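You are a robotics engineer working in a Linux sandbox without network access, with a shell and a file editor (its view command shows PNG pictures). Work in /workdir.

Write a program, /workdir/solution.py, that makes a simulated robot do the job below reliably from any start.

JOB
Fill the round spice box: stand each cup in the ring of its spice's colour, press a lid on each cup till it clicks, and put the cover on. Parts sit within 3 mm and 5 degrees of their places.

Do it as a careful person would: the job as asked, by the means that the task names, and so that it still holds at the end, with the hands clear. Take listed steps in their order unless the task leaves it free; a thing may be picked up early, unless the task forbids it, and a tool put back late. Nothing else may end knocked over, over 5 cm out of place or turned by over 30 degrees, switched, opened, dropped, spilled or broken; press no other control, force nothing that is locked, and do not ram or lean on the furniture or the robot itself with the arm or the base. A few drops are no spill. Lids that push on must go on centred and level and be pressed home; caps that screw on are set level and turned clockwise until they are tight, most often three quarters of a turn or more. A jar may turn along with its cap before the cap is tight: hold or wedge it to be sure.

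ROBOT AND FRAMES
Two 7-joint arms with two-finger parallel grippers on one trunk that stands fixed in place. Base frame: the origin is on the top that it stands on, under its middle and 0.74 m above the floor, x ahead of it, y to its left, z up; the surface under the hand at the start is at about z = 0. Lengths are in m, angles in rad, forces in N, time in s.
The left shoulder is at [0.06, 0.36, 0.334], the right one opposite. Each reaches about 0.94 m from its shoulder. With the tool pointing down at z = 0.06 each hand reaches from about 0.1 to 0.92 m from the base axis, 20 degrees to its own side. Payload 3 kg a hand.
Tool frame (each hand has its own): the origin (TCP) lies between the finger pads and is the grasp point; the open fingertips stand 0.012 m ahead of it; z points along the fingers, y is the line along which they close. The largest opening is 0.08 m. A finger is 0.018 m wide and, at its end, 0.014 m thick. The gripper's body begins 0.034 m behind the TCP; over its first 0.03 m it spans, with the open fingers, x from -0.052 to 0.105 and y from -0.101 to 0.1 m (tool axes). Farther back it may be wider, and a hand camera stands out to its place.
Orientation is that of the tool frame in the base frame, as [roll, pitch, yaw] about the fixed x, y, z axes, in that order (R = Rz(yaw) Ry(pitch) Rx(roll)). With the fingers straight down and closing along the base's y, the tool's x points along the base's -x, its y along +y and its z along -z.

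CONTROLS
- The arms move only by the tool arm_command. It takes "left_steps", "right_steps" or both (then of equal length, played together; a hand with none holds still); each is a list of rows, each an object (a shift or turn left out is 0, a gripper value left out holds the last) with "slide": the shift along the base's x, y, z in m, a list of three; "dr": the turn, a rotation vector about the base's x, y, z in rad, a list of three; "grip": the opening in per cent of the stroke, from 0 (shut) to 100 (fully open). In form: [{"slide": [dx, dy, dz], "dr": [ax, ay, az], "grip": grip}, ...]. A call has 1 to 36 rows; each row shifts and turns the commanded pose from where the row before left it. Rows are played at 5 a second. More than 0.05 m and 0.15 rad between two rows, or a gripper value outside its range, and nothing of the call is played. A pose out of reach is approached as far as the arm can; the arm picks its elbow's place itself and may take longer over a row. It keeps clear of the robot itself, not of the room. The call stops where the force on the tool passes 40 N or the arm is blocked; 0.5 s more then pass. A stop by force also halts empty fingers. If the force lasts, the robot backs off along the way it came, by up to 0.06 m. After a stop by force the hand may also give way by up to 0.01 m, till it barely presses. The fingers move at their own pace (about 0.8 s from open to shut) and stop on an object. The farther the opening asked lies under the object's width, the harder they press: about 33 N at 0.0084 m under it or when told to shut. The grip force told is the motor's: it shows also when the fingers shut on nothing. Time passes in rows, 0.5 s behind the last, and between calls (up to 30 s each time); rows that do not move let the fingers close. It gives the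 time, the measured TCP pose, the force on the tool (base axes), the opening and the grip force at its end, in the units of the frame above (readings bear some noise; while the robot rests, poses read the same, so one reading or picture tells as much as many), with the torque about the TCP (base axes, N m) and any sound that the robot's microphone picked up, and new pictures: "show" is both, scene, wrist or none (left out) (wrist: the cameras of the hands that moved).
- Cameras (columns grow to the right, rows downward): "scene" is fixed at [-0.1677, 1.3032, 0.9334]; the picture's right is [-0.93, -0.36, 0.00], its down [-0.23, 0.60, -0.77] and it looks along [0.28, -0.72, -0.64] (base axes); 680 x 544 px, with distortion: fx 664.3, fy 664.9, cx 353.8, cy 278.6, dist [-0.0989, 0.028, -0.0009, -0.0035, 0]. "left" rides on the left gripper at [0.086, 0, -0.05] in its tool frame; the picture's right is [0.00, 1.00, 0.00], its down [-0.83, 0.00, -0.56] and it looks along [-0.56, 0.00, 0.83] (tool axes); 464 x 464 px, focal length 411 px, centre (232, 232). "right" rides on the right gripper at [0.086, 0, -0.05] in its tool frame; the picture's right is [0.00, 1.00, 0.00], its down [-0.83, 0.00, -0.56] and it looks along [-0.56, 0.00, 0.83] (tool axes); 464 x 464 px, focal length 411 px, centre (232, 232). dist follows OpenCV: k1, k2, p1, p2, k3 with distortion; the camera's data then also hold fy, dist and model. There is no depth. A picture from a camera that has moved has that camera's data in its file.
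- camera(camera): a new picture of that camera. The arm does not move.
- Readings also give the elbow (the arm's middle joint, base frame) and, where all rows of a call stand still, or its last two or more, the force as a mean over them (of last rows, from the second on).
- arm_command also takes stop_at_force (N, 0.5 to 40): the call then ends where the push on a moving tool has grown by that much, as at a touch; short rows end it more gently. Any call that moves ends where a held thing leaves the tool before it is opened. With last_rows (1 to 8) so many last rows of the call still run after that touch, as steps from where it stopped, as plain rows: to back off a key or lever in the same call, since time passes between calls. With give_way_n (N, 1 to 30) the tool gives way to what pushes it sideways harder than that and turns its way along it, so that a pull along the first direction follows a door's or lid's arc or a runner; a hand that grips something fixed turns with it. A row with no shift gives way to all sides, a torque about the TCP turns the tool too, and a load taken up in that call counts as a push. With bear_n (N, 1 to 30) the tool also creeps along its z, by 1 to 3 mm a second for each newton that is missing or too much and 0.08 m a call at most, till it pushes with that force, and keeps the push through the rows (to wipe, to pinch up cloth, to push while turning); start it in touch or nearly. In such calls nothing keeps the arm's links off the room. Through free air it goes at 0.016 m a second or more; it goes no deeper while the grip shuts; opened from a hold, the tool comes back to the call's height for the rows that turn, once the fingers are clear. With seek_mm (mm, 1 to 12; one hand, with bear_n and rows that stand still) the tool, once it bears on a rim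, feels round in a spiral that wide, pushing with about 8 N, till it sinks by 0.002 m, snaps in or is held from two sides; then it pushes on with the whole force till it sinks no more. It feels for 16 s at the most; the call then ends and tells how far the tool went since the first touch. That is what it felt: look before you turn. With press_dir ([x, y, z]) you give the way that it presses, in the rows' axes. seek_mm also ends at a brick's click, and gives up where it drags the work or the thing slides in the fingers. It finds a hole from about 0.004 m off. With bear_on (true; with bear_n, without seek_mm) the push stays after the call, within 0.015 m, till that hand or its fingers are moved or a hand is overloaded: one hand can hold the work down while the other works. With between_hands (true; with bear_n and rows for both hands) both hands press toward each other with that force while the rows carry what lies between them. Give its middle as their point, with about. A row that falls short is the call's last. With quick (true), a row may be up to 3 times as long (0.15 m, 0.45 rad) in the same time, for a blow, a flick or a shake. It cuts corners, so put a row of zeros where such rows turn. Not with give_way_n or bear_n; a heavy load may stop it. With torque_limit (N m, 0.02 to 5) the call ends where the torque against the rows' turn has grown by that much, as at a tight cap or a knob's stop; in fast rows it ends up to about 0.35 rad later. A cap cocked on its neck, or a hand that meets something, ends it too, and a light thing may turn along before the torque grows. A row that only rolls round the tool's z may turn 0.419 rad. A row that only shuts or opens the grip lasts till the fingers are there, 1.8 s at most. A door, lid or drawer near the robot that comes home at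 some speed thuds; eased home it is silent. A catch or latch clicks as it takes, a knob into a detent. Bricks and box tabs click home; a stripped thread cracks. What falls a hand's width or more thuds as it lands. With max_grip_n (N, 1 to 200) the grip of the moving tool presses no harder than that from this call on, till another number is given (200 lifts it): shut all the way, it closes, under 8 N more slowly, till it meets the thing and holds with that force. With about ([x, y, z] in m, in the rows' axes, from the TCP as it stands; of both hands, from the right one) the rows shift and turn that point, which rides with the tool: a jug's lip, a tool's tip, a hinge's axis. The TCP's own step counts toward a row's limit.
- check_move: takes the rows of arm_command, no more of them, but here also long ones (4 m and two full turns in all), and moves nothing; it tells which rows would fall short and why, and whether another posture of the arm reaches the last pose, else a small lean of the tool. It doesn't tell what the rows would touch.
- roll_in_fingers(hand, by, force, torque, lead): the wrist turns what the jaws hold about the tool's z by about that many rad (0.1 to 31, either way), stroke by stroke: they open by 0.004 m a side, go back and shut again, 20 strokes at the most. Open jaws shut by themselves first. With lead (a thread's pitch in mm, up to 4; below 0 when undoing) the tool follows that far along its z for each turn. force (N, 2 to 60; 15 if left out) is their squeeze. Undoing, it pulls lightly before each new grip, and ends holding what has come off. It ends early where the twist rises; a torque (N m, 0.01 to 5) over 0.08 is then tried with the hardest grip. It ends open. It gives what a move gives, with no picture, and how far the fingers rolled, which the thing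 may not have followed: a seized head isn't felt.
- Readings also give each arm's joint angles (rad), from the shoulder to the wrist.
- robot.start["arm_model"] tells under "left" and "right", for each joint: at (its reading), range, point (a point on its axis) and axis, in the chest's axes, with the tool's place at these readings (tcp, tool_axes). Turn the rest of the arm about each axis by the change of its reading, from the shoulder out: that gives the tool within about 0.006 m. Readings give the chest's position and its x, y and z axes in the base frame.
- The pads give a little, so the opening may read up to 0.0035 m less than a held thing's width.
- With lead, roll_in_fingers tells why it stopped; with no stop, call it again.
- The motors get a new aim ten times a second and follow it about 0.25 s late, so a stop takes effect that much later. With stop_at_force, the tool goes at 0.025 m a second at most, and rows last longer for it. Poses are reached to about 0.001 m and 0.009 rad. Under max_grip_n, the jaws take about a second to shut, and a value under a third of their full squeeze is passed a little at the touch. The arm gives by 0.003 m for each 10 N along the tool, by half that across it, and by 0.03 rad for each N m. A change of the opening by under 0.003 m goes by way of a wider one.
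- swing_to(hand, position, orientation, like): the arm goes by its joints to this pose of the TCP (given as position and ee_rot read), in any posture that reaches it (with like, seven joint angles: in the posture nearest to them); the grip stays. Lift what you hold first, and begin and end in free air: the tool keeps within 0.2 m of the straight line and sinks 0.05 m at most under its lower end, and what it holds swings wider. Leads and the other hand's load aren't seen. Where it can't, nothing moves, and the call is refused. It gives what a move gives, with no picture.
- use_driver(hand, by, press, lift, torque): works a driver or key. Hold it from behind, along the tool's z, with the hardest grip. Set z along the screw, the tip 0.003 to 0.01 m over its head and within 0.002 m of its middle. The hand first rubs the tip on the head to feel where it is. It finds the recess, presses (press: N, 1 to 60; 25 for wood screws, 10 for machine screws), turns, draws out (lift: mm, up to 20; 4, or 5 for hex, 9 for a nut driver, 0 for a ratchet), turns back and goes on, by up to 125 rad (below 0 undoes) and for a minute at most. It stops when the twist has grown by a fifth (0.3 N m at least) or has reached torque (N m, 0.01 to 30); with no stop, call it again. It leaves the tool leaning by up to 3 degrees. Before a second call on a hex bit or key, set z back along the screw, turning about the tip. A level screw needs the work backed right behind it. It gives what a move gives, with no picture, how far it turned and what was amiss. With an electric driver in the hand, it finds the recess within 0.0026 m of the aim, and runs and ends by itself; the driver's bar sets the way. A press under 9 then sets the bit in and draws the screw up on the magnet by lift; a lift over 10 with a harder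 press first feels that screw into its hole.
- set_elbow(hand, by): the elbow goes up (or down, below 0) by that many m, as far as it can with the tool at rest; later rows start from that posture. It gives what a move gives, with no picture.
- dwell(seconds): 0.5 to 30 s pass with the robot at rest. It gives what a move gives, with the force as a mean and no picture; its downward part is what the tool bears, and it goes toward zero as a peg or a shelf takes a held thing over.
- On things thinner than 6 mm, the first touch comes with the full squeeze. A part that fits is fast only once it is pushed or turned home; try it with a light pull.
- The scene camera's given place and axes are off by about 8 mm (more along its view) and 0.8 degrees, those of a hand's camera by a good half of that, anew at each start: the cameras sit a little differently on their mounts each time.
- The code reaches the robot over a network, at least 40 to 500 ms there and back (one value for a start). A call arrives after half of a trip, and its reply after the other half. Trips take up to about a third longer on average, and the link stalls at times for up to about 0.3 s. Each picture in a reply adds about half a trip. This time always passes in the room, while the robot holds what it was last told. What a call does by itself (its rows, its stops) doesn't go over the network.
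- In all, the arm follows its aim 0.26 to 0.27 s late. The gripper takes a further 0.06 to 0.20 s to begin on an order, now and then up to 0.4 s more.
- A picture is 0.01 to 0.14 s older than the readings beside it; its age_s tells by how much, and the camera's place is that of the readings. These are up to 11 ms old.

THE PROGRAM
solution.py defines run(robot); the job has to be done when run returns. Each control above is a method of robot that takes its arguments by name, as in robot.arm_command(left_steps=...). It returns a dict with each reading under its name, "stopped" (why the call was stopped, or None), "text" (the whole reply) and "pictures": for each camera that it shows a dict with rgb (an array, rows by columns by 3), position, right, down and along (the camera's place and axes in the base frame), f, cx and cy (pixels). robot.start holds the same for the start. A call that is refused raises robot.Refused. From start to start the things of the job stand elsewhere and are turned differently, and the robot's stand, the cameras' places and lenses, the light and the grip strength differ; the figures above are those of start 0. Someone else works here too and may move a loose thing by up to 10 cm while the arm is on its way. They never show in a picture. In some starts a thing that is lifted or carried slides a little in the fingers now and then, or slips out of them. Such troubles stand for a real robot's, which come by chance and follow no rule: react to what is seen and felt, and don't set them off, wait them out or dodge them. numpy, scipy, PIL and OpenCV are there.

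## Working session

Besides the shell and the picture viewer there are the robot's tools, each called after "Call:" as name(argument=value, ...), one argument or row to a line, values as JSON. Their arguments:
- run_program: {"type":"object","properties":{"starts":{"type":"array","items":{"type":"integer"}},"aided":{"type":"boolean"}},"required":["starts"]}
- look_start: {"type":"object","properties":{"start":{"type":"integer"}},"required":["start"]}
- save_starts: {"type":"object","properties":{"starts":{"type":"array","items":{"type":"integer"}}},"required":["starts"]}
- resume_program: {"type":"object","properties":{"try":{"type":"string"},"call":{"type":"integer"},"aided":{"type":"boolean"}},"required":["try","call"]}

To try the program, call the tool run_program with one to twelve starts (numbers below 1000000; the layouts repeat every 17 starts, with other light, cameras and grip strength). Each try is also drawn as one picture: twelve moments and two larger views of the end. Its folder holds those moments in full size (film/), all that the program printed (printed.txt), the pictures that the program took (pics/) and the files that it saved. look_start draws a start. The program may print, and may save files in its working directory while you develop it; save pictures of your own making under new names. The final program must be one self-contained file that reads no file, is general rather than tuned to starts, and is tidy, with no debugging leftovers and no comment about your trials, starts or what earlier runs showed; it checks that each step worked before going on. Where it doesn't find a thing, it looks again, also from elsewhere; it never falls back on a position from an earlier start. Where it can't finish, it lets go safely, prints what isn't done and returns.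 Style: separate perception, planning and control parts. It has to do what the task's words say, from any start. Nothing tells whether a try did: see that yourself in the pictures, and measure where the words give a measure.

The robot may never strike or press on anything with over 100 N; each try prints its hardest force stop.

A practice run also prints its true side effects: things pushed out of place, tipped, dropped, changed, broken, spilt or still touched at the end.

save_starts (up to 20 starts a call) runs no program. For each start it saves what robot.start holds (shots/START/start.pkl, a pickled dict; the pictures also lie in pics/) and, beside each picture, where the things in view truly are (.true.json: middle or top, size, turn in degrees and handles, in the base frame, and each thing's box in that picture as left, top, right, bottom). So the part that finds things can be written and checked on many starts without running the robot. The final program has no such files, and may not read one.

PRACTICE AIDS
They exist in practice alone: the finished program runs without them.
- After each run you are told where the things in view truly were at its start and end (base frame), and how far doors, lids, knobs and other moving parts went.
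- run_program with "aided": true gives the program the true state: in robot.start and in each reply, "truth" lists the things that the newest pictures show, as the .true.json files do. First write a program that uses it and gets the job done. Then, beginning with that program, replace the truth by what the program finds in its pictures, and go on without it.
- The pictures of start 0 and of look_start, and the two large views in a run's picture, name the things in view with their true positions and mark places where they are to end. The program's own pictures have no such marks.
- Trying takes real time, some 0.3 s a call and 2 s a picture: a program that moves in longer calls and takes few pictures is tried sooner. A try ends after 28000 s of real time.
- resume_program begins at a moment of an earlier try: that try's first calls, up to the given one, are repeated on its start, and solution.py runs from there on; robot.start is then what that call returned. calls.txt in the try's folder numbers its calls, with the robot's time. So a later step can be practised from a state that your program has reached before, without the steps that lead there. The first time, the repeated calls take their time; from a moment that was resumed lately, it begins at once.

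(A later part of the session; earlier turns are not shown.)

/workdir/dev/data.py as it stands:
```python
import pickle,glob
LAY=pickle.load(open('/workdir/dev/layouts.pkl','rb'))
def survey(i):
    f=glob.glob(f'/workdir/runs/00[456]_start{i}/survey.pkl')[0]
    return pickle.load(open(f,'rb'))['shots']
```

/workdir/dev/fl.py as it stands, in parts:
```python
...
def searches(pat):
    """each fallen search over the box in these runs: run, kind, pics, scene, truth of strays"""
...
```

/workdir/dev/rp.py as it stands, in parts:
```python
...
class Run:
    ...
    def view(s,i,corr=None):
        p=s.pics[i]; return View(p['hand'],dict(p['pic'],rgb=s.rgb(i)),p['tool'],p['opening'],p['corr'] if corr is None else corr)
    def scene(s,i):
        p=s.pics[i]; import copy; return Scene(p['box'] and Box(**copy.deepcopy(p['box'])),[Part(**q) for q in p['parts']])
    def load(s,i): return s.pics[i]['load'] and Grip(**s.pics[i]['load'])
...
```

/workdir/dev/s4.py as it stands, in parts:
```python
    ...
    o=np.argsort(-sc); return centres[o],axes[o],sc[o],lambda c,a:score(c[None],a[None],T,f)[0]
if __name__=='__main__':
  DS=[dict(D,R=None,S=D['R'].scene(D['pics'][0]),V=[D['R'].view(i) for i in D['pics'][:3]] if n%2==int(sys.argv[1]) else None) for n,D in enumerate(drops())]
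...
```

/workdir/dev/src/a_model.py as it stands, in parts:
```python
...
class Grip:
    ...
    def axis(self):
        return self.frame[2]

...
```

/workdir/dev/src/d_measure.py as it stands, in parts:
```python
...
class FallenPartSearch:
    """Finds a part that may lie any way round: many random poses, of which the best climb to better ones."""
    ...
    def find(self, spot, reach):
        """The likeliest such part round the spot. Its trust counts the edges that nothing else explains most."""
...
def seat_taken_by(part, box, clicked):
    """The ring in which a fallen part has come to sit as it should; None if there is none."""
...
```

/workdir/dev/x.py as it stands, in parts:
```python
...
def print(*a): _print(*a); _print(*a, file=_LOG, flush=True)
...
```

```bash
cd /workdir/dev/src; cat g_job.py
```

```text
# ======================================================================================
# The job
# ======================================================================================

SAFE_HEIGHT = 0.42
# Bearing and reach from the arm's base of each spot that the survey looks at, the camera's distance and its slant.
SURVEY_VIEWS = {hand: [(side * bearing, 0.325, 0.56, -0.06) for bearing in (outmost, 0.3, -0.35, -1.05)]
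                + [(side * bearing, 0.54, 0.5, 0.1) for bearing in (-0.5, 0.3)]
                for hand, side, outmost in (("left", 1, 1.1), ("right", -1, 0.85))}
# Distance, slant, yaw and sideways aim of the pictures of the box by which a camera is calibrated.
CALIBRATION_VIEWS = ((0.3, 0.0, 0.7, 0.0), (0.2, 0.6, -0.6, 0.03), (0.22, 0.3, 0.6, -0.04),
                     (0.19, 0.6, 1.8, -0.03), (0.22, 0.3, 3.0, 0.04), (0.2, 0.5, 4.2, 0.0))
ENTRY = {"cup": 0.017, "lid": 0.011, "cover": 0.013}  # over its seat, a part is lined up at this height
PLAY = {"cup": 0.002, "lid": 0.0015, "cover": 0.0025}  # the radius of the spiral that works it in
LID_FORCE = 12
ATTEMPTS, ROUNDS = 8, 4


class Setback(Exception):
    """A step didn't go as planned; the job looks again and tries anew."""


class OutOfReach(Setback):
    """No part that would do can be taken for now."""


class Blocked(Setback):
    """The load doesn't get down onto its seat."""


class Job:
    def __init__(self, robot):
        self.arms, self.planner, self.scene = Arms(robot), Planner(), Scene()
        self.load = None       # the grip on the part that a hand holds
        self.lost_at = None  # where a part has just gone missing

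    # ---- getting about

    def grip_of(self, hand):
        return self.load if self.load and self.load.hand == hand else None

    def follow(self, hand, goal):
        """Take one arm to a posture. False if there is no way or the robot refuses it."""
        route = self.planner.route(hand, self.arms.joints(hand), goal, self.arms.joints(OTHER[hand]), self.grip_of(hand))
        for posture in route or []:
            arrived = self.arms.swing(hand, posture)
            self.check_load()
            if not arrived:
                return False
        return route is not None

    def park(self, hand):
        goal = self.planner.waiting_posture(hand, self.grip_of(hand))
        return np.abs(self.arms.joints(hand) - goal).max() < 0.2 or self.follow(hand, goal)

    def travel(self, hand, goal):
        self.park(OTHER[hand])
        return self.follow(hand, goal)

    def rise(self, hand):
        """Go up from wherever the hand is low, to a height at which it can travel."""
        position, rotation = self.arms.pose(hand)
        lowest = self.load.foot_at((position, rotation))[2] if self.grip_of(hand) else position[2] - 0.015
        if lowest < LOOSE_HEIGHT + TRAVEL_MARGIN:
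            self.arms.slide(hand, way_up(position, rotation)[1:], stop_at_force=15)

    # ---- looking

    def look(self, hand, target, distance, slant, yaws):
        """A picture of a spot; None if the hand can't get to such a view."""
        if self.grip_of(hand):
            return None
        for posture in self.planner.viewpoints(hand, target, distance, slant, np.atleast_1d(yaws), self.arms.joints(hand)):
            if self.travel(hand, posture):
                if self.arms.opening(hand) < FULL_OPENING - 0.003:
                    self.arms.set_opening(hand, FULL_OPENING)
                return self.arms.picture(hand)
        return None

    def look_from_above(self, spot, distance):
        for hand in sorted(HANDS, key=lambda hand: np.linalg.norm(spot - SHOULDER * MIRROR[hand])):
            for slant in (0.1, 0.4):
                view = self.look(hand, spot, distance, slant, ANY_YAW[::3])
                if view:
                    return view
        return None

    def survey(self, swivel=0.0):
        """Pictures of the whole table from high up."""
        views = []
        for hand, rounds in SURVEY_VIEWS.items():
            base = SHOULDER * MIRROR[hand] * LEVEL
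            for bearing, reach, height, slant in rounds:
                views.append(self.look(hand, base + reach * heading(bearing + swivel), height, slant,
                                       bearing + swivel + np.array([0, -0.2, 0.2])))
        return [view for view in views if view]

    def read_survey(self, views):
        self.scene.parts = []
        for view in views:
            view.correct(self.arms.corrections[view.hand])
            update_parts(self.scene, view, 0.33)
        self.planner.set_clutter(clutter_heights(views, self.scene.cylinders() + list(STAND)))

    def sight_box(self, views):
        known = self.scene.box or Box(np.zeros(3), 0.0)
        found = [sighting for view in views if (sighting := find_box(view, known, view.aim(), 0.33))]
        if found:
            self.scene.box = max(found, key=lambda sighting: sighting[0])[1]
        return bool(found)

    def calibrate_cameras(self):
        """A hand that is too far off for a view takes it from another side, or leans its camera towards the box."""
        views = []
        for hand in HANDS:
            for distance, slant, yaw, aside in CALIBRATION_VIEWS:
                yaw = yaw * MIRROR[hand][1]
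                aim = self.scene.box.centre + RING_HEIGHT * UP + aside * heading(yaw + np.pi / 2)
                choices = [(slant, yaw + np.linspace(-0.5, 0.5, 5))] + [(slant - more, ANY_YAW[::2]) for more in (0, 0.3, 0.6, 0.9)]
                views.append(next(filter(None, (self.look(hand, aim, distance, *choice) for choice in choices)), None))
        result = calibrate([view for view in views if view], self.scene.box)
        if result:
            self.arms.corrections, self.scene.box = result
        return bool(result)

    def get_to_know_the_table(self):
        for hand in HANDS:
            position = self.arms.pose(hand)[0]
            self.arms.slide(hand, [np.r_[position[:2], max(position[2], SAFE_HEIGHT)]], step=0.04)
        for swivel in (0.0, 0.3, -0.3):
            views = self.survey(swivel)
            if self.sight_box(views):
                self.read_survey(views)
                if self.calibrate_cameras():
                    self.read_survey(views)
                    return True
        return False

    def look_round(self, spot, distance):
        """Pictures of a spot from above and from up to three sides."""
        hands = sorted(HANDS, key=lambda hand: np.linalg.norm(spot - SHOULDER * MIRROR[hand]))
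        views = [self.look_from_above(spot, distance)]
        for yaw in (1.05, -1.05, np.pi):
            looks = (self.look(hand, spot, distance, slant, yaw + np.linspace(-0.7, 0.7, 5)) for slant in (0.6, 0.35) for hand in hands)
            views.append(next(filter(None, looks), None))
        return [view for view in views if view]

    def look_for_fallen(self, kind, spice, spots):
        """Search the box and these spots for a part that lies any way round."""
        found = []
        for spot, reach in [(self.scene.box.centre, 0.15)] + [(spot, 0.06) for spot in spots]:
            views = self.look_round(spot + 0.025 * UP, 0.33 if kind == "cover" else 0.28)
            if len(views) > 1:
                self.scene.box = confirm_box(views[0], self.scene.box) or self.scene.box
                found.append(replace(FallenPartSearch(views, self.scene, kind).find(spot, reach), spice=spice))
                note("fallen?", found[-1], found[-1].middle, found[-1].axis, found[-1].trust)
        part = max(found, key=lambda part: part.trust, default=None)
        if part and part.trust > FALLEN_SCORE:
            ring = seat_taken_by(part, self.scene.box, self.arms.clicks)
            if ring is None:
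                self.scene.parts.append(replace(part, trust=99))
            else:
                self.scene.box = self.scene.box.with_part(kind, ring)

    def search(self, kind, spice):
        """Look for a part that is missing: where it was last, then all over the table, then among fallen things."""
        def is_missing():
            return len(self.scene.matching(kind, spice)) < (len(self.scene.box.lacking(kind)) if kind == "lid" else 1)

        view, self.lost_at = self.lost_at is not None and self.look_from_above(self.lost_at * LEVEL, 0.4), None
        if view:
            update_parts(self.scene, view, 0.25)
            note("looked", *[p for p in self.scene.parts if np.linalg.norm(p.foot - view.aim()) < 0.15])
        if is_missing():
            views = self.survey(self.planner.random.choice([0.0, 0.2]))
            self.scene.parts = [part for part in self.scene.parts if (part.kind, part.fallen) != (kind, True)]
            for view in views:
                update_parts(self.scene, view, 0.33)
            self.scene.forget_doubles()
            if is_missing():
                heights = clutter_heights(views, self.scene.cylinders() + list(STAND))
                note("new spots", *new_spots(heights, self.planner.heights))
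                self.look_for_fallen(kind, spice, new_spots(heights, self.planner.heights)[:2])

    def find_box_again(self):
        view = self.look_from_above(self.scene.box.centre, 0.4)
        if not (view and self.sight_box([view])) and not self.sight_box(self.survey()):
            raise Setback("the box isn't to be seen")
        view = self.look_from_above(self.scene.box.centre, 0.26)
        self.scene.box = (view and locate_box(view, self.scene.box)) or self.scene.box

    # ---- taking a part

    def lose(self, part, reason):
        self.scene.remove(part)
        self.lost_at = part.foot
        raise Setback(reason)

    def check_load(self):
        if self.load and self.arms.opening(self.load.hand) < self.load.width - 0.005:
            self.lost_at, self.load = self.load.foot_at(self.arms.pose(self.load.hand)), None
            raise Setback("it has left the fingers")

    def measure_load(self, view):
        if not self.load.askew:
            grip, score = locate_held(view, self.load)
            note("held", (grip.foot - self.load.foot) * 1e3, round(grip.lean - self.load.lean, 3), round(score, 2))
            self.load = grip if score > FAIR_SCORE else self.load

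    def pick_up(self, kind, spice, ring):
        """Take a part that would do. Gives the stance on which it is to be brought down."""
        joints = {hand: self.arms.joints(hand) for hand in HANDS}
        for part in self.scene.matching(kind, spice)[:3]:
            for take, put in chain([] if part.fallen else self.planner.transfers(part, self.scene, ring, joints),
                                   self.planner.rescues(part, self.scene, joints)):
                note("take", part, take, put)
                if self.travel(take.grip.hand, take.high):
                    self.grasp(part, take)
                    return put
        raise OutOfReach("none is found within reach")

    def check_place(self, hand, part, reach, least_score):
        """Look whether the part still stands where it was seen. Gives the picture and the part's place in it."""
        view = self.arms.picture(hand)
        fix = locate(view, part.kind, part.foot, reach)
        note("place", fix, (fix.foot - part.foot) * 1e3)
        if fix.score < least_score:
            self.lose(part, "it isn't where it was seen")
        return view, fix.foot

    def lined_up(self, part, stance):
        """The stance moved to where a picture from above the part shows it."""
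        view, part.foot = self.check_place(stance.grip.hand, part, 0.008, FAIR_SCORE)
        update_parts(self.scene, view, 0.15)
        if part.kind == "cup" and spice_in(view, part.foot) not in (part.spice, None):
            self.lose(part, "it holds another spice")
        stance, shift = replace(stance, foot=part.foot + stance.foot[2] * UP), np.linalg.norm((part.foot - stance.foot)[:2])
        if shift > 0.012 or not self.planner.still_fits(stance, self.scene, part):
            raise Setback("things aren't placed as they were")
        return stance

    def descend(self, part, stance):
        """Bring the open fingers down round a part, with a look at each stage of the way if it stands upright."""
        hand = stance.grip.hand
        low, rotation = stance.grip.tool_poses(stance.foot + 0.004 * UP, stance.yaw)
        for point, least_score in zip(way_up(low, rotation)[1::-1], (0.33, POOR_SCORE)):
            if not self.arms.slide(hand, [point], rotation, stop_at_force=GUARD_FORCE):
                self.lose(part, "the fingers met something on the way down")
            if not part.fallen:
                self.check_place(hand, part, 0.002, least_score)
        self.arms.bring_foot(stance.grip, stance.foot)
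        note("at grasp", (stance.grip.foot_at(self.arms.pose(hand)) - stance.foot) * 1e3)

    def grasp(self, part, stance):
        hand = stance.grip.hand
        self.arms.set_opening(hand, stance.opening)
        self.descend(part, stance if part.fallen else self.lined_up(part, stance))
        self.arms.set_opening(hand, 0)
        note("closed", self.arms.opening(hand))
        grip = stance.grip.taken(part, self.arms.pose(hand))
        if abs(self.arms.opening(hand) - grip.width) > (0.004 if part.fallen else 0.003):
            self.arms.set_opening(hand, stance.opening)
            self.lose(part, "the fingers didn't close on it")
        self.load, self.arms.clicks = grip, 0
        self.scene.remove(part)
        self.arms.slide(hand, way_up(*self.arms.pose(hand))[1:])
        self.check_load()

    # ---- bringing it down

    def lower(self, foot, yaw, entry):
        """Bring the load down until it is lined up at this height over a spot. False if it meets something."""
        low, rotation = self.load.tool_poses(foot, yaw)
        free = (self.arms.slide(self.load.hand, [way_up(low, rotation)[1], low + entry * UP], rotation, stop_at_force=GUARD_FORCE)
                and self.arms.bring_foot(self.load, foot + entry * UP))
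        self.check_load()
        return free

    def let_go(self):
        grip, self.load = self.load, None
        self.arms.set_opening(grip.hand, open_to_release(grip))
        self.arms.slide(grip.hand, way_up(*self.arms.pose(grip.hand))[1:], stop_at_force=GUARD_FORCE)

    def set_down(self, stance, spice):
        """Stand the load on the table."""
        hand, kind = self.load.hand, self.load.kind
        view = self.arms.picture(hand)
        self.measure_load(view)
        update_parts(self.scene, view.past(self.load), 0.15)
        if not self.planner.still_fits(stance, self.scene):
            raise Setback("the spot for it isn't free")
        free = self.lower(stance.foot, stance.yaw, 0.005)
        self.arms.push_down(hand, 0.008, TOUCH_FORCE)
        foot = self.load.foot_at(self.arms.pose(hand)) * LEVEL
        if self.load.askew or not free:
            self.lost_at = foot
        else:
            self.scene.parts.append(Part(kind, foot, spice, trust=99))
        self.let_go()

    def find_seat(self, view, stance, ring):
        """Where the load's foot is to go, by a picture from above the seat."""
        kind, view = self.load.kind, view.past(self.load)
        box = locate_box(view, self.scene.box)
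        if box is None:
            self.find_box_again()
            raise Setback("the box has been moved")
        self.scene.box, seat = box, locate_seat(view, box, kind, ring)
        note("box", (seat - stance.foot) * 1e3)
        if (np.linalg.norm(seat - stance.foot) > 0.012 or abs(self.load.lean - stance.grip.lean) > 0.1
                or not self.planner.seat_stances(self.load, self.scene, ring, np.array([stance.yaw]))):
            raise Setback("the box or the hold isn't as planned")
        return seat

    def push_home(self, seat):
        """Push the load down on its seat and work it in where it catches.

        A lid is home when it clicks, a cup when it stops at the right depth. The cover may rest
        on one side and yet seem deep enough, so it is always worked in.
        """
        hand, kind, aim = self.load.hand, self.load.kind, seat

        def miss():
            return aim - self.load.foot_at(self.arms.pose(hand))

        for attempt, force in enumerate(TOUCH_FORCE * np.array([1, 1, 1.5, 3.0])):
            if attempt:
                self.arms.work_in(hand, miss() * LEVEL, PLAY[kind])
                note("worked", -miss() * 1e3, self.arms.force(hand))
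                aim = aim + 0.0005 * (self.arms.force(hand) * LEVEL).clip(-2, 2)
            touched = self.arms.push_down(hand, max(-miss()[2], 0) + 0.004, force)
            self.check_load()
            note("pushed", (self.load.foot_at(self.arms.pose(hand)) - seat) * 1e3, self.arms.clicks, self.arms.force(hand), touched)
            if kind == "lid" and self.arms.clicks:
                self.arms.push_down(hand, 0.006, LID_FORCE)
                return True
            if kind != "lid" and touched and abs(miss()[2]) < 0.004 and (kind == "cup" or attempt):
                return True
        return False

    def check_seated(self, hand, kind, ring):
        """Count the part as fitted if pictures show it on its seat. It takes several to tell whether the cover is level."""
        if kind == "cover":
            return self.look_for_fallen(kind, "", [])
        box = self.scene.box.with_part(kind, ring)
        views = chain([self.arms.picture(hand)], (self.look_from_above(box.ring(ring), distance) for distance in (0.18, 0.25)))
        view = next((view for view in views if view and is_in_place(view, box, kind, ring)), None)
        if view:
            self.scene.box = confirm_box(view, box) or box

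    def seat(self, stance, ring):
        """Put the load in its place, let go, and look whether it has stayed there."""
        hand, kind = self.load.hand, self.load.kind
        view = self.arms.picture(hand)
        self.measure_load(view)
        seat = self.find_seat(view, stance, ring)
        if not self.lower(seat, stance.yaw, ENTRY[kind]):
            raise Blocked("it met something on the way down")
        note("entry", (self.load.foot_at(self.arms.pose(hand)) - seat) * 1e3)
        if not self.push_home(seat):
            raise Blocked("it didn't go home")
        self.let_go()
        self.check_seated(hand, kind, ring)
        if ring in self.scene.box.lacking(kind):
            self.lost_at = seat
            raise Setback("it isn't to be seen in its place")

    def carry_to(self, stances):
        """Take the load to the first of these stances that the arm gets to."""
        for stance in stances:
            if self.travel(self.load.hand, stance.high):
                return stance
        raise Setback("there is no way on with it")

    def ways_on(self, ring=None):
        """Stances for the load: over its seat in this ring if it can get there, else over the table."""
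        if ring is not None:
            yield from self.planner.to_seat(self.load, self.scene, ring, self.arms.joints(self.load.hand))
        yield from self.planner.to_table(self.load, self.scene, self.arms.joints(self.load.hand), self.load.hand)

    def recover(self, name, setback):
        print(f"{name}: {setback}")
        for hand in HANDS:
            self.rise(hand)

    def put_aside(self, spice):
        """Stand any load on the table; with no way there, let it down where it is."""
        for _ in range(3):
            try:
                if self.load:
                    self.set_down(self.carry_to(self.ways_on()), spice)
            except Setback as setback:
                self.recover("putting it aside", setback)
        if self.load:
            self.arms.push_down(self.load.hand, self.load.foot_at(self.arms.pose(self.load.hand))[2] + 0.003, TOUCH_FORCE)
            self.let_go()

    # ---- the job as a whole

    def fit(self, kind, ring):
        """Bring the part that belongs in this ring, or on the box, to its seat. It ends with empty hands."""
        spice = self.scene.box.spices[ring] if kind == "cup" else ""
        blocked = 0
        for _ in range(ATTEMPTS):
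            try:
                if not self.load and (self.lost_at is not None or not self.scene.matching(kind, spice)):
                    self.search(kind, spice)
                if ring not in self.scene.box.lacking(kind):
                    return
                planned = [] if self.load else [self.pick_up(kind, spice, ring)]
                stance = self.carry_to(chain(planned, self.ways_on(ring)))
                if stance.on_box:
                    return self.seat(stance, ring)
                self.set_down(stance, spice)
            except Setback as setback:
                self.recover(f"{spice} {kind}".strip(), setback)
                blocked += isinstance(setback, Blocked)
                if isinstance(setback, OutOfReach) or blocked > 1:
                    break
        self.put_aside(spice)

    def fill_box(self):
        """Cups, lids, cover. A part that can't be fitted now gets another turn after the others of its kind."""
        for kind in SHAPES:
            for again in range(ROUNDS):
                if again and self.scene.box.lacking(kind):
                    self.lost_at = self.scene.box.centre
                for ring in self.scene.box.lacking(kind):
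                    self.fit(kind, ring)
            if self.scene.box.lacking(kind):
                return

    def report(self):
        box = self.scene.box
        if box is None or not box.spices:
            return "Not done: the box wasn't found, so nothing was moved."
        undone = [f"the {box.spices[ring]} {kind}" for kind in ("cup", "lid") for ring in box.lacking(kind)]
        return "Done." if box.covered else f"Not fitted: {', '.join(undone + ['the cover'])}."

    def work(self):
        if self.get_to_know_the_table():
            self.fill_box()
        for hand in HANDS:
            self.park(hand)
        print(self.report())


def run(robot):
    Job(robot).work()
```

```bash
cd /workdir/dev; for f in x.py e3.py rp.py s8.py s9.py fl.py two.sh s5.py; do echo "#### $f"; cat $f; done
```

```text
#### x.py


# ---- development only
import pickle, time, traceback
np.set_printoptions(precision=2, suppress=True, linewidth=200)
_SPY = {}
def _fmt(a):
    if isinstance(a, Fix): return f"fix({a.foot[0]:.4f},{a.foot[1]:.4f} s{a.score:.2f} v{a.shown:.2f})"
    if isinstance(a, Part): return f"{a.spice} {a.kind}({a.foot[0]:.3f},{a.foot[1]:.3f} t{a.trust:.1f})"
    if isinstance(a, Stance): return f"[{a.grip.hand} lean {a.grip.lean:.2f} yaw {a.yaw:.2f} at {a.foot.round(3).tolist()} c{a.cost:.1f} m{joint_margin(a.low).min():.2f}]"
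    return str(a)
def note(*a):
    s = _SPY.get('s'); _print(f"  {s.t:6.1f} #{s.n} p{len(s.pics)-1}" if s else '', *map(_fmt, a), file=_LOG, flush=True)
_LOG, _print = open('notes.txt', 'w'), print
def print(*a): _print(*a); _print(*a, file=_LOG, flush=True)
class Spy:
    def __init__(s, robot):
        s.r, s.start, s.Refused, s.t, s.n, s.pics, s.log, s.truth = robot, robot.start, robot.Refused, 0, 0, [], [], None
    def __getattr__(s, name):
        def call(**k):
            try: r = getattr(s.r, name)(**k)
            except s.Refused as e: note('REFUSED', name, str(e)[:200], k, _SPY['job'].arms.joints('left').tolist(), _SPY['job'].arms.joints('right').tolist()); raise
            s.n += 1; s.t = r.get('time_s', s.t)
            if r.get('stopped') and 'as much as was asked' not in r['stopped']: note('STOPPED', name, r['stopped'][:200])
            if r.get('heard') and r['heard'] != 'snap': note('HEARD', r['heard'])
            s.log.append((name, k, {a: b for a, b in r.items() if a not in ('pictures', 'text')}))
            if name == 'camera':
                job = _SPY['job']; h = k['camera']; pic = dict(r['pictures'][h]); pic['rgb'] = cv2.imencode('.png', pic['rgb'])[1]
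                import copy
                s.pics.append(dict(hand=h, pic=pic, tool=job.arms.pose(h), opening=job.arms.opening(h), corr=job.arms.corrections[h], truth=r.get('truth'), n=s.n,
                                   box=job.scene.box and copy.deepcopy(vars(job.scene.box)), parts=[dict(vars(p)) for p in job.scene.parts], load=job.load and dict(vars(job.load))))
            return r
        return call
_run = run
_Job = Job
class Job(_Job):
    def __init__(self, robot):
        super().__init__(robot); _SPY['job'] = self
    def calibrate_cameras(self):
        ok = super().calibrate_cameras(); note('calibrated', ok, {h: c * 1e3 for h, c in self.arms.corrections.items()}, self.scene.box.centre * 1e3, np.degrees(self.scene.box.yaw), self.scene.box.spices); return ok
    def read_survey(self, views):
        super().read_survey(views); note('survey', len(views), *self.scene.parts)
def run(robot):
    s = _SPY['s'] = Spy(robot); t0 = time.time()
    try: _run(s)
    except Exception: traceback.print_exc(file=__import__('sys').stdout)
    finally:
        pickle.dump(dict(pics=s.pics, log=s.log), open('spy.pkl', 'wb'))
        print('real', round(time.time() - t0), 'cpu', round(time.process_time()))
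#### e3.py

import zlib
_seat = Job.seat
def _dropping_seat(self, stance, ring):
    if not hasattr(self, 'rng'):
        self.rng = np.random.default_rng(zlib.crc32(self.arms.robot.start['pictures']['scene']['rgb'].tobytes()))
        self.todo = {('cup', int(r)) for r in self.rng.choice(7, 2, False)} | {('lid', int(r)) for r in self.rng.choice(7, 1, False)} | {('cover', 0)}
    kind, hand, RNG = self.load.kind, self.load.hand, self.rng
    if (kind, ring) not in self.todo: return _seat(self, stance, ring)
    self.todo.remove((kind, ring)); g = float(100 * open_to_release(self.load) / FULL_OPENING); d = heading(RNG.uniform(0, 6.3))
    mode = RNG.choice(['cocked', 'cocked', 'off'] if kind == 'cover' else ['still', 'moving', 'moving', 'low'])
    if mode == 'still': self.arms.rows(hand, [{'grip': g}])
    elif mode == 'moving':
        self.arms.slide(hand, [self.arms.pose(hand)[0] - 0.06 * d])
        self.arms.rows(hand, [{'slide': (0.02 * d).tolist(), 'grip': g}] + [{'slide': (0.02 * d).tolist()}] * 2)
    else:
        off = {'low': 0.01, 'cocked': RNG.uniform(0.004, 0.008), 'off': RNG.uniform(0.02, 0.15)}[mode]
        self.arms.slide(hand, [self.arms.pose(hand)[0] + off * d - (0.045 if mode != 'cocked' else 0.058) * UP]); self.arms.rows(hand, [{'grip': g}])
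        self.arms.slide(hand, [self.arms.pose(hand)[0] + 0.05 * UP])
    self.arms.call(self.arms.robot.dwell, seconds=1.0); self.arms.set_opening(hand, 0)
    note('INJECT', kind, ring, mode); print('INJECT', kind, ring, mode)
    self.check_load()
Job.seat = _dropping_seat
_lff = Job.look_for_fallen
def _lff2(self, kind, spice, spots):
    _lff(self, kind, spice, spots)
    T = {str(t['centre']): t for p in _SPY['s'].pics[-4:] for t in p['truth'] or [] if t['name'].endswith(kind) and spice in t['name']}
    note('truth', [(t['centre'], t['tilt']) for t in T.values() if kind != 'lid' or t['tilt'] > 1 or t['centre'][2] > 0.01][:8], 'box', self.scene.box.centre)
Job.look_for_fallen = _lff2
#### rp.py
exec(open('/workdir/dev/load.py').read())
def note(*a): pass
class Run:
    def __init__(s,d):
        d=(glob.glob(f'/workdir/runs/{d}')+glob.glob(f'/workdir/runs/{d}*'))[0]; D=pickle.load(open(d+'/spy.pkl','rb')); s.pics,s.log=D['pics'],D['log']
    def rgb(s,i): return cv2.imdecode(s.pics[i]['pic']['rgb'],1)
    def view(s,i,corr=None):
        p=s.pics[i]; return View(p['hand'],dict(p['pic'],rgb=s.rgb(i)),p['tool'],p['opening'],p['corr'] if corr is None else corr)
    def scene(s,i):
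        p=s.pics[i]; import copy; return Scene(p['box'] and Box(**copy.deepcopy(p['box'])),[Part(**q) for q in p['parts']])
    def load(s,i): return s.pics[i]['load'] and Grip(**s.pics[i]['load'])
    def truth(s,i,name=''): return [t for t in s.pics[i]['truth'] or [] if name in t['name']]
    def im(s,i,k=1): return cv2.resize(s.rgb(i)[...,::-1],None,fx=k,fy=k,interpolation=cv2.INTER_CUBIC)
def draw(im,v,kind,foot,axis=UP,col=(0,0,255),cyl=()):
    k=im.shape[0]/464; pts,_=outline_of(kind,foot,axis,v.position); pts=foot+pts; pts=pts[in_plain_sight(pts,v.position,cyl)]
    for u in v.project(pts):
        if abs(u).max()<2000: cv2.circle(im,tuple(np.round((u+.5)*k-.5).astype(int).tolist()),1 if k>1.5 else 0,col,-1)
    return im
def sheet(ims,cols,f='/workdir/dev/a.png'):
    ims=list(ims); ims+=[np.zeros_like(ims[0])]*(-len(ims)%cols); cv2.imwrite(f,np.vstack([np.hstack(ims[i:i+cols]) for i in range(0,len(ims),cols)]))
def show(R,a,b,name='xx'):
    for i in range(a-1,b):
        n,k,r=R.log[i]
        if n in('camera','dwell'): print(i+1,n); continue
        h='left' if 'left_steps' in k or k.get('hand')=='left' else 'right'
        st=k.get(h+'_steps')
        print(i+1,n[:5],h,r.get('time_s'),len(st) if st else '', st and np.round(np.sum([s.get('slide',[0,0,0]) for s in st],0),4), r.get(h+'_position'),r.get(h+'_ee_rot'),r.get(h+'_wrist_force'),r.get(h+'_opening'),r.get(h+'_joint angles'),(r.get('stopped') or '')[:70],r.get('heard') or '',[(t['centre'],t['tilt']) for t in r.get('truth') or [] if name in t['name'] and np.linalg.norm(np.array(t['centre'])-r[h+'_position'])<0.16][:8])
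#### s8.py
exec(open('/workdir/dev/fl.py').read())
for a in sys.argv[2:]: exec(a)
P=Planner(); h=np.zeros(MAP_SHAPE[:2]); h[93:]=TALL_HEIGHT; P.set_clutter(h)
for n,(run,kind,spice,R,ids,S,T) in enumerate(x for x in searches('022*') if x[1] in KINDS):
    if n%2!=int(sys.argv[1]): continue
    t0=time.time(); p=FallenPartSearch([R.view(i) for i in ids],S,kind).find(S.box.centre,0.15); t1=time.time()-t0; p.spice=spice
    t=min(T,key=lambda t:np.linalg.norm(t['centre']-p.middle)) if T else None; seat=seat_taken_by(p,S.box,0); r=''
    if t and np.linalg.norm(t['centre']-p.middle)<.005 and seat is None and p.axis[2]<.7:
        r=next(P.rescues(p,S,{h:WAITING for h in HANDS}),None); r=r and f"lean {r[0].grip.lean} roll {r[1].grip.roll} op {r[0].opening:.3f}"
    print(n,run[9:],kind,len(ids),f"{t1:.0f}s {p.trust:.2f} tilt {np.degrees(np.arccos(p.axis[2])):.1f}",t and f"/{t['tilt']} z {t['centre'][2]} e {np.linalg.norm(t['centre']-p.middle)*1e3:.1f}",'seat',seat,r,flush=True)
#### s9.py
exec(open('/workdir/dev/fl.py').read())
ims=[];C=[]
for n,(run,kind,spice,R,ids,S,T) in enumerate(x for x in searches('022*') if x[1]=='lid'):
    T=[t for t in T if t['tilt']>45]
    if not T: continue
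    t=T[0]; V=[R.view(i) for i in ids]; F=FallenPartSearch(V,S,kind); N=400; az=np.linspace(0,6.28,N); ti=np.radians(t['tilt']); a=heading(az)*np.sin(ti)+np.cos(ti)*UP; c=np.tile(t['centre'],(N,1))
    c,a,s=F.climb(c,a,[v.edges for v in V],edge_table(kind,36),10,(.5,.3)); c,a=c[:1],a[:1]; C.append((run,ids,c[0],a[0]))
    sharp=[unexplained_edges(v,S) for v in V]; soft=[2*cv2.GaussianBlur(e,(0,0),2.5) for e in sharp]
    G=np.vstack(list(F.guesses(S.box.centre,.15,2))); gs=F.scores(G[:,:3],G[:,3:],soft,edge_table(kind,12)); d=np.linalg.norm(G[:,:3]-c,axis=1)+0.025*np.linalg.norm(G[:,3:]-a,axis=1)
    print(run[9:],t['tilt'],f"raw {s:.2f} sharp {F.scores(c,a,sharp,edge_table(kind,36))[0]:.2f} soft {F.scores(c,a,soft,edge_table(kind,12))[0]:.2f}",len(G),'cut',np.sort(gs)[-750].round(2),'near',np.sort(d)[:4]*1e3,gs[np.argsort(d)[:4]])
    if len(ims)<24:
      for v,i in zip(V,ids):
        u=v.project(c[0]).round().astype(int).clip(56,408); ims.append(R.im(i,1.5)[int(1.5*u[1])-84:int(1.5*u[1])+84,int(1.5*u[0])-84:int(1.5*u[0])+84])
pickle.dump(C,open('edge.pkl','wb')); sheet(ims,8)
#### fl.py
exec(open('/workdir/dev/rp.py').read())
import re,os
def searches(pat):
    """each fallen search over the box in these runs: run, kind, pics, scene, truth of strays"""
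    for d in sorted(glob.glob('/workdir/runs/'+pat)):
        R=None; last=-99; prev=None
        for l in open(d+'/notes.txt'):
            m=re.search(r' p(\d+) fallen\? (\w*) (\w+)\(',l)
            if not m: continue
            i=int(m[1]); R=R or Run(os.path.basename(d)+'/'); S=R.scene(i); S.parts=[p for p in S.parts if not p.fallen]
            ids=[j for j in range(i-3,i+1) if np.linalg.norm((R.view(j).aim(0.025)-S.box.centre)[:2])<0.015 and R.view(j).position[2]<.4]
            if len(ids)<2 or ids[-1]!=i: continue
            T={str(t['centre']):t for j in ids for t in R.truth(j,m[3] if m[3]!='cup' else m[2]+' cup') if np.linalg.norm((t['centre']-S.box.centre)[:2])<.2}
            T=[t for t in T.values() if m[3]!='lid' or t['tilt']>2 or t['centre'][2]>.045]
            if (m[3],str([t['centre'] for t in T]))==prev: continue
            prev=(m[3],str([t['centre'] for t in T]))
            yield os.path.basename(d),m[3],m[2],R,ids,S,T
#### two.sh
#!/bin/bash
f=$1; shift; export OMP_NUM_THREADS=1 OPENBLAS_NUM_THREADS=1
(python3 $f 0 "$@" > /tmp/o0 2>&1 & python3 $f 1 "$@" > /tmp/o1 2>&1; wait); sort -n /tmp/o0 /tmp/o1
#### s5.py
exec(open('/workdir/dev/drops.py').read())
TR=pickle.load(open('/workdir/dev/tr.pkl','rb'))
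for a in sys.argv[2:]: exec(a)
DS=[dict(D,R=None,S=D['R'].scene(D['pics'][0]),V=[D['R'].view(i) for i in D['pics'][:3]] if n%2==int(sys.argv[1]) else None) for n,D in enumerate(drops())]
for n,D in enumerate(DS):
    t=D['t']; S=D['S']; views=D['V']
    if not views or n in (44,45): continue
    F=FallenPartSearch(views,S,D['kind']); others=[m for m,E in enumerate(DS[:n]) if E['run']==D['run'] and E['mode']!='table']
    for m in others: F.cylinders.append((*TR[m][0][:2],0.008,TR[m][0][2]+0.005))
    inbox=np.linalg.norm((t['centre']-S.box.centre)[:2])<0.15
    t0=time.time(); p=F.find(S.box.centre if inbox else np.array(t['centre'])+0.01,0.15 if inbox else 0.06)
    e=np.linalg.norm(p.middle-t['centre']); ang=np.degrees(np.arccos((p.axis@TR[n][1]).clip(-1,1)))
    hit=any(np.linalg.norm(p.middle-TR[m][0])<0.01 for m in others)
    if not(e<.002 and ang<5) or n in(1,2,13,14,3) or p.trust<.42 or F.novelty<.33: print(n,'ok ' if e<.003 and ang<8 else 'oth' if hit else 'BAD',D['kind'],f"{time.time()-t0:.0f}s sc {p.trust:.2f} nov {F.novelty:.2f} e {e*1e3:.1f} tilt {np.degrees(np.arccos(p.axis[2])):.0f}/{t['tilt']}",flush=True)
```

```bash
cd /workdir/dev; cat load.py sub.py; time python3 s9.py
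```

```text
import sys,time,pickle,glob; sys.path.insert(0,'/workdir/dev')
for _f in sorted(glob.glob('/workdir/dev/src/*.py')): exec(compile(open(_f).read(),_f,'exec'))
from data import *
np.set_printoptions(precision=3,suppress=True,linewidth=200)
def sub(p,*pairs):
    p='/workdir/dev/src/'+p; s=open(p).read()
    for a,b in pairs:
        if isinstance(a,tuple):
            i=s.index(a[0]); j=s.index(a[1],i) if a[1] else len(s); s=s[:i]+b+s[j:]
        else:
            assert a in s,(p,a); s=s.replace(a,b)
    open(p,'w').write(s)
1 101 raw 0.41 sharp 0.38 soft 0.35 166901 cut 0.19 near [10.104 10.546 16.515 17.143] [ 0.077  0.025  0.036 -0.173]
11 61 raw 0.23 sharp 0.18 soft 0.14 162019 cut 0.18 near [15.672 15.788 16.725 20.934] [0.158 0.155 0.101 0.063]
13 84 raw 0.43 sharp 0.40 soft 0.39 169113 cut 0.2 near [ 7.903  9.049 13.245 14.117] [0.186 0.178 0.202 0.134]
2 64 raw -0.01 sharp -0.03 soft 0.03 156980 cut 0.18 near [11.791 17.472 23.117 23.317] [0.095 0.117 0.075 0.087]
2 60 raw 0.04 sharp 0.02 soft 0.04 154404 cut 0.17 near [17.296 18.264 23.109 23.946] [-0.082  0.135  0.149  0.124]
4 94 raw 0.40 sharp 0.35 soft 0.29 166672 cut 0.19 near [ 9.615 12.733 12.916 13.961] [0.064 0.035 0.032 0.007]
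4 94 raw 0.39 sharp 0.32 soft 0.27 154492 cut 0.18 near [10.267 11.575 17.565 18.999] [ 0.026 -0.075  0.087  0.074]
real	1m53.360s
user	1m49.304s
sys	0m3.829s
```

View /workdir/dev/a.png

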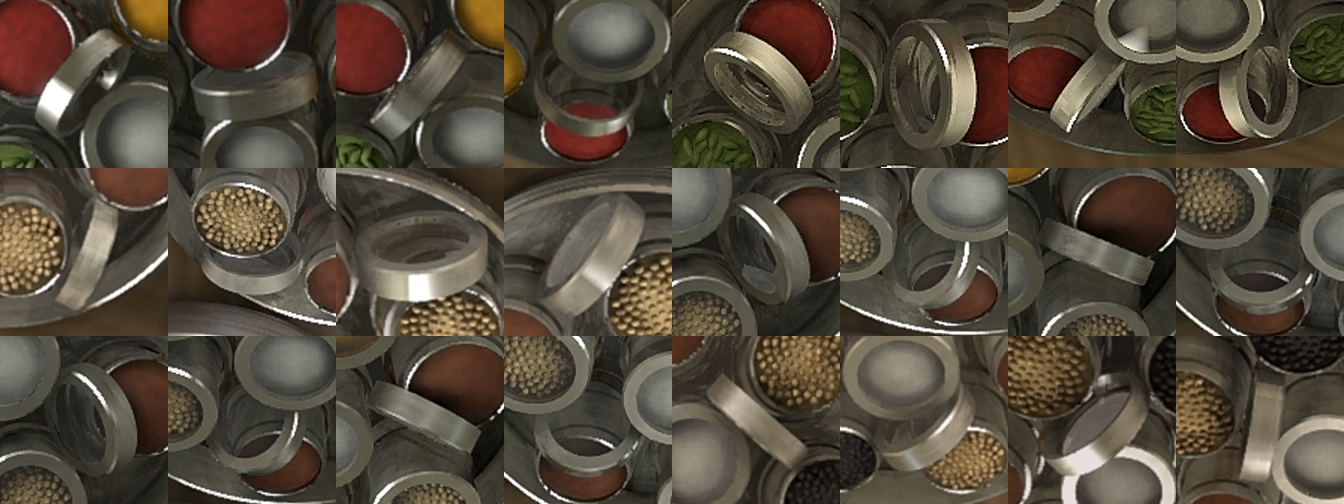

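```bash
cd /workdir/dev; cp -r src src022; cat > s10.py <<'EOF'
exec(open('/workdir/dev/fl.py').read())
import pickle
out=[]
for n,(run,kind,spice,R,ids,S,T) in enumerate(searches('022*')):
    out.append((run,kind,spice,[dict(R.pics[i],truth=None) for i in ids],ids[-1],T))
pickle.dump(out,open('fs.pkl','wb')); print([(o[0][9:],o[1],[t['tilt'] for t in o[-1]]) for o in out])
EOF
python3 s10.py
cat > s11.py <<'EOF'
exec(open('/workdir/dev/rp.py').read())
KINDS=('lid',); MINT=0; REACH=0.15
for a in sys.argv[2:]: exec(a)
def samples():
    for run,kind,spice,pics,i,T in pickle.load(open('/workdir/dev/fs.pkl','rb')):
        R=Run.__new__(Run); R.pics=pics; S=R.scene(len(pics)-1); S.parts=[p for p in S.parts if not p.fallen]
        if kind in KINDS and T and max(t['tilt'] for t in T)>=MINT: yield run,kind,spice,[R.view(j) for j in range(len(pics))],S,T
if __name__=='__main__' and sys.argv[1:]:
  for n,(run,kind,spice,V,S,T) in enumerate(samples()):
    if n%2!=int(sys.argv[1]): continue
    t0=time.time(); p=FallenPartSearch(V,S,kind).find(S.box.centre,REACH); t1=time.time()-t0; p.spice=spice
    t=min(T,key=lambda t:np.linalg.norm(t['centre']-p.middle))
    print(n,run[9:],kind,len(V),f"{t1:.0f}s {p.trust:.2f} tilt {np.degrees(np.arccos(p.axis[2])):.1f}/{t['tilt']} z {t['centre'][2]} e {np.linalg.norm(t['centre']-p.middle)*1e3:.1f}",'seat',seat_taken_by(p,S.box,0),flush=True)
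EOF
```

```text
[('1', 'cup', [0]), ('1', 'cup', [74]), ('1', 'lid', [101]), ('10', 'cup', [31]), ('10', 'cup', [180]), ('10', 'cup', []), ('10', 'lid', [33]), ('10', 'cover', [6]), ('11', 'cup', [0]), ('11', 'cup', [180]), ('11', 'cup', []), ('11', 'lid', [61]), ('13', 'cup', [116]), ('13', 'cup', [180]), ('13', 'cup', []), ('13', 'cup', [180]), ('13', 'cup', []), ('13', 'cup', [33]), ('13', 'lid', [84]), ('2', 'cup', [0]), ('2', 'cup', [0]), ('2', 'lid', [64]), ('2', 'lid', [60]), ('3', 'cup', [108]), ('3', 'cup', [108]), ('3', 'lid', [5]), ('3', 'cover', [11]), ('4', 'cup', [0]), ('4', 'cup', [0]), ('4', 'lid', [94]), ('4', 'lid', [94]), ('5', 'cup', [0]), ('6', 'cup', [0]), ('6', 'cup', [23]), ('6', 'lid', [0]), ('6', 'cover', [14]), ('6', 'cover', [0]), ('7', 'cup', [32]), ('7', 'cup', [116]), ('7', 'lid', [6]), ('7', 'cover', [15]), ('7', 'cover', [0]), ('8', 'cup', [0]), ('8', 'cup', [0]), ('8', 'lid', [5]), ('8', 'cover', [12]), ('9', 'cup', [65]), ('9', 'cup', [])]
```

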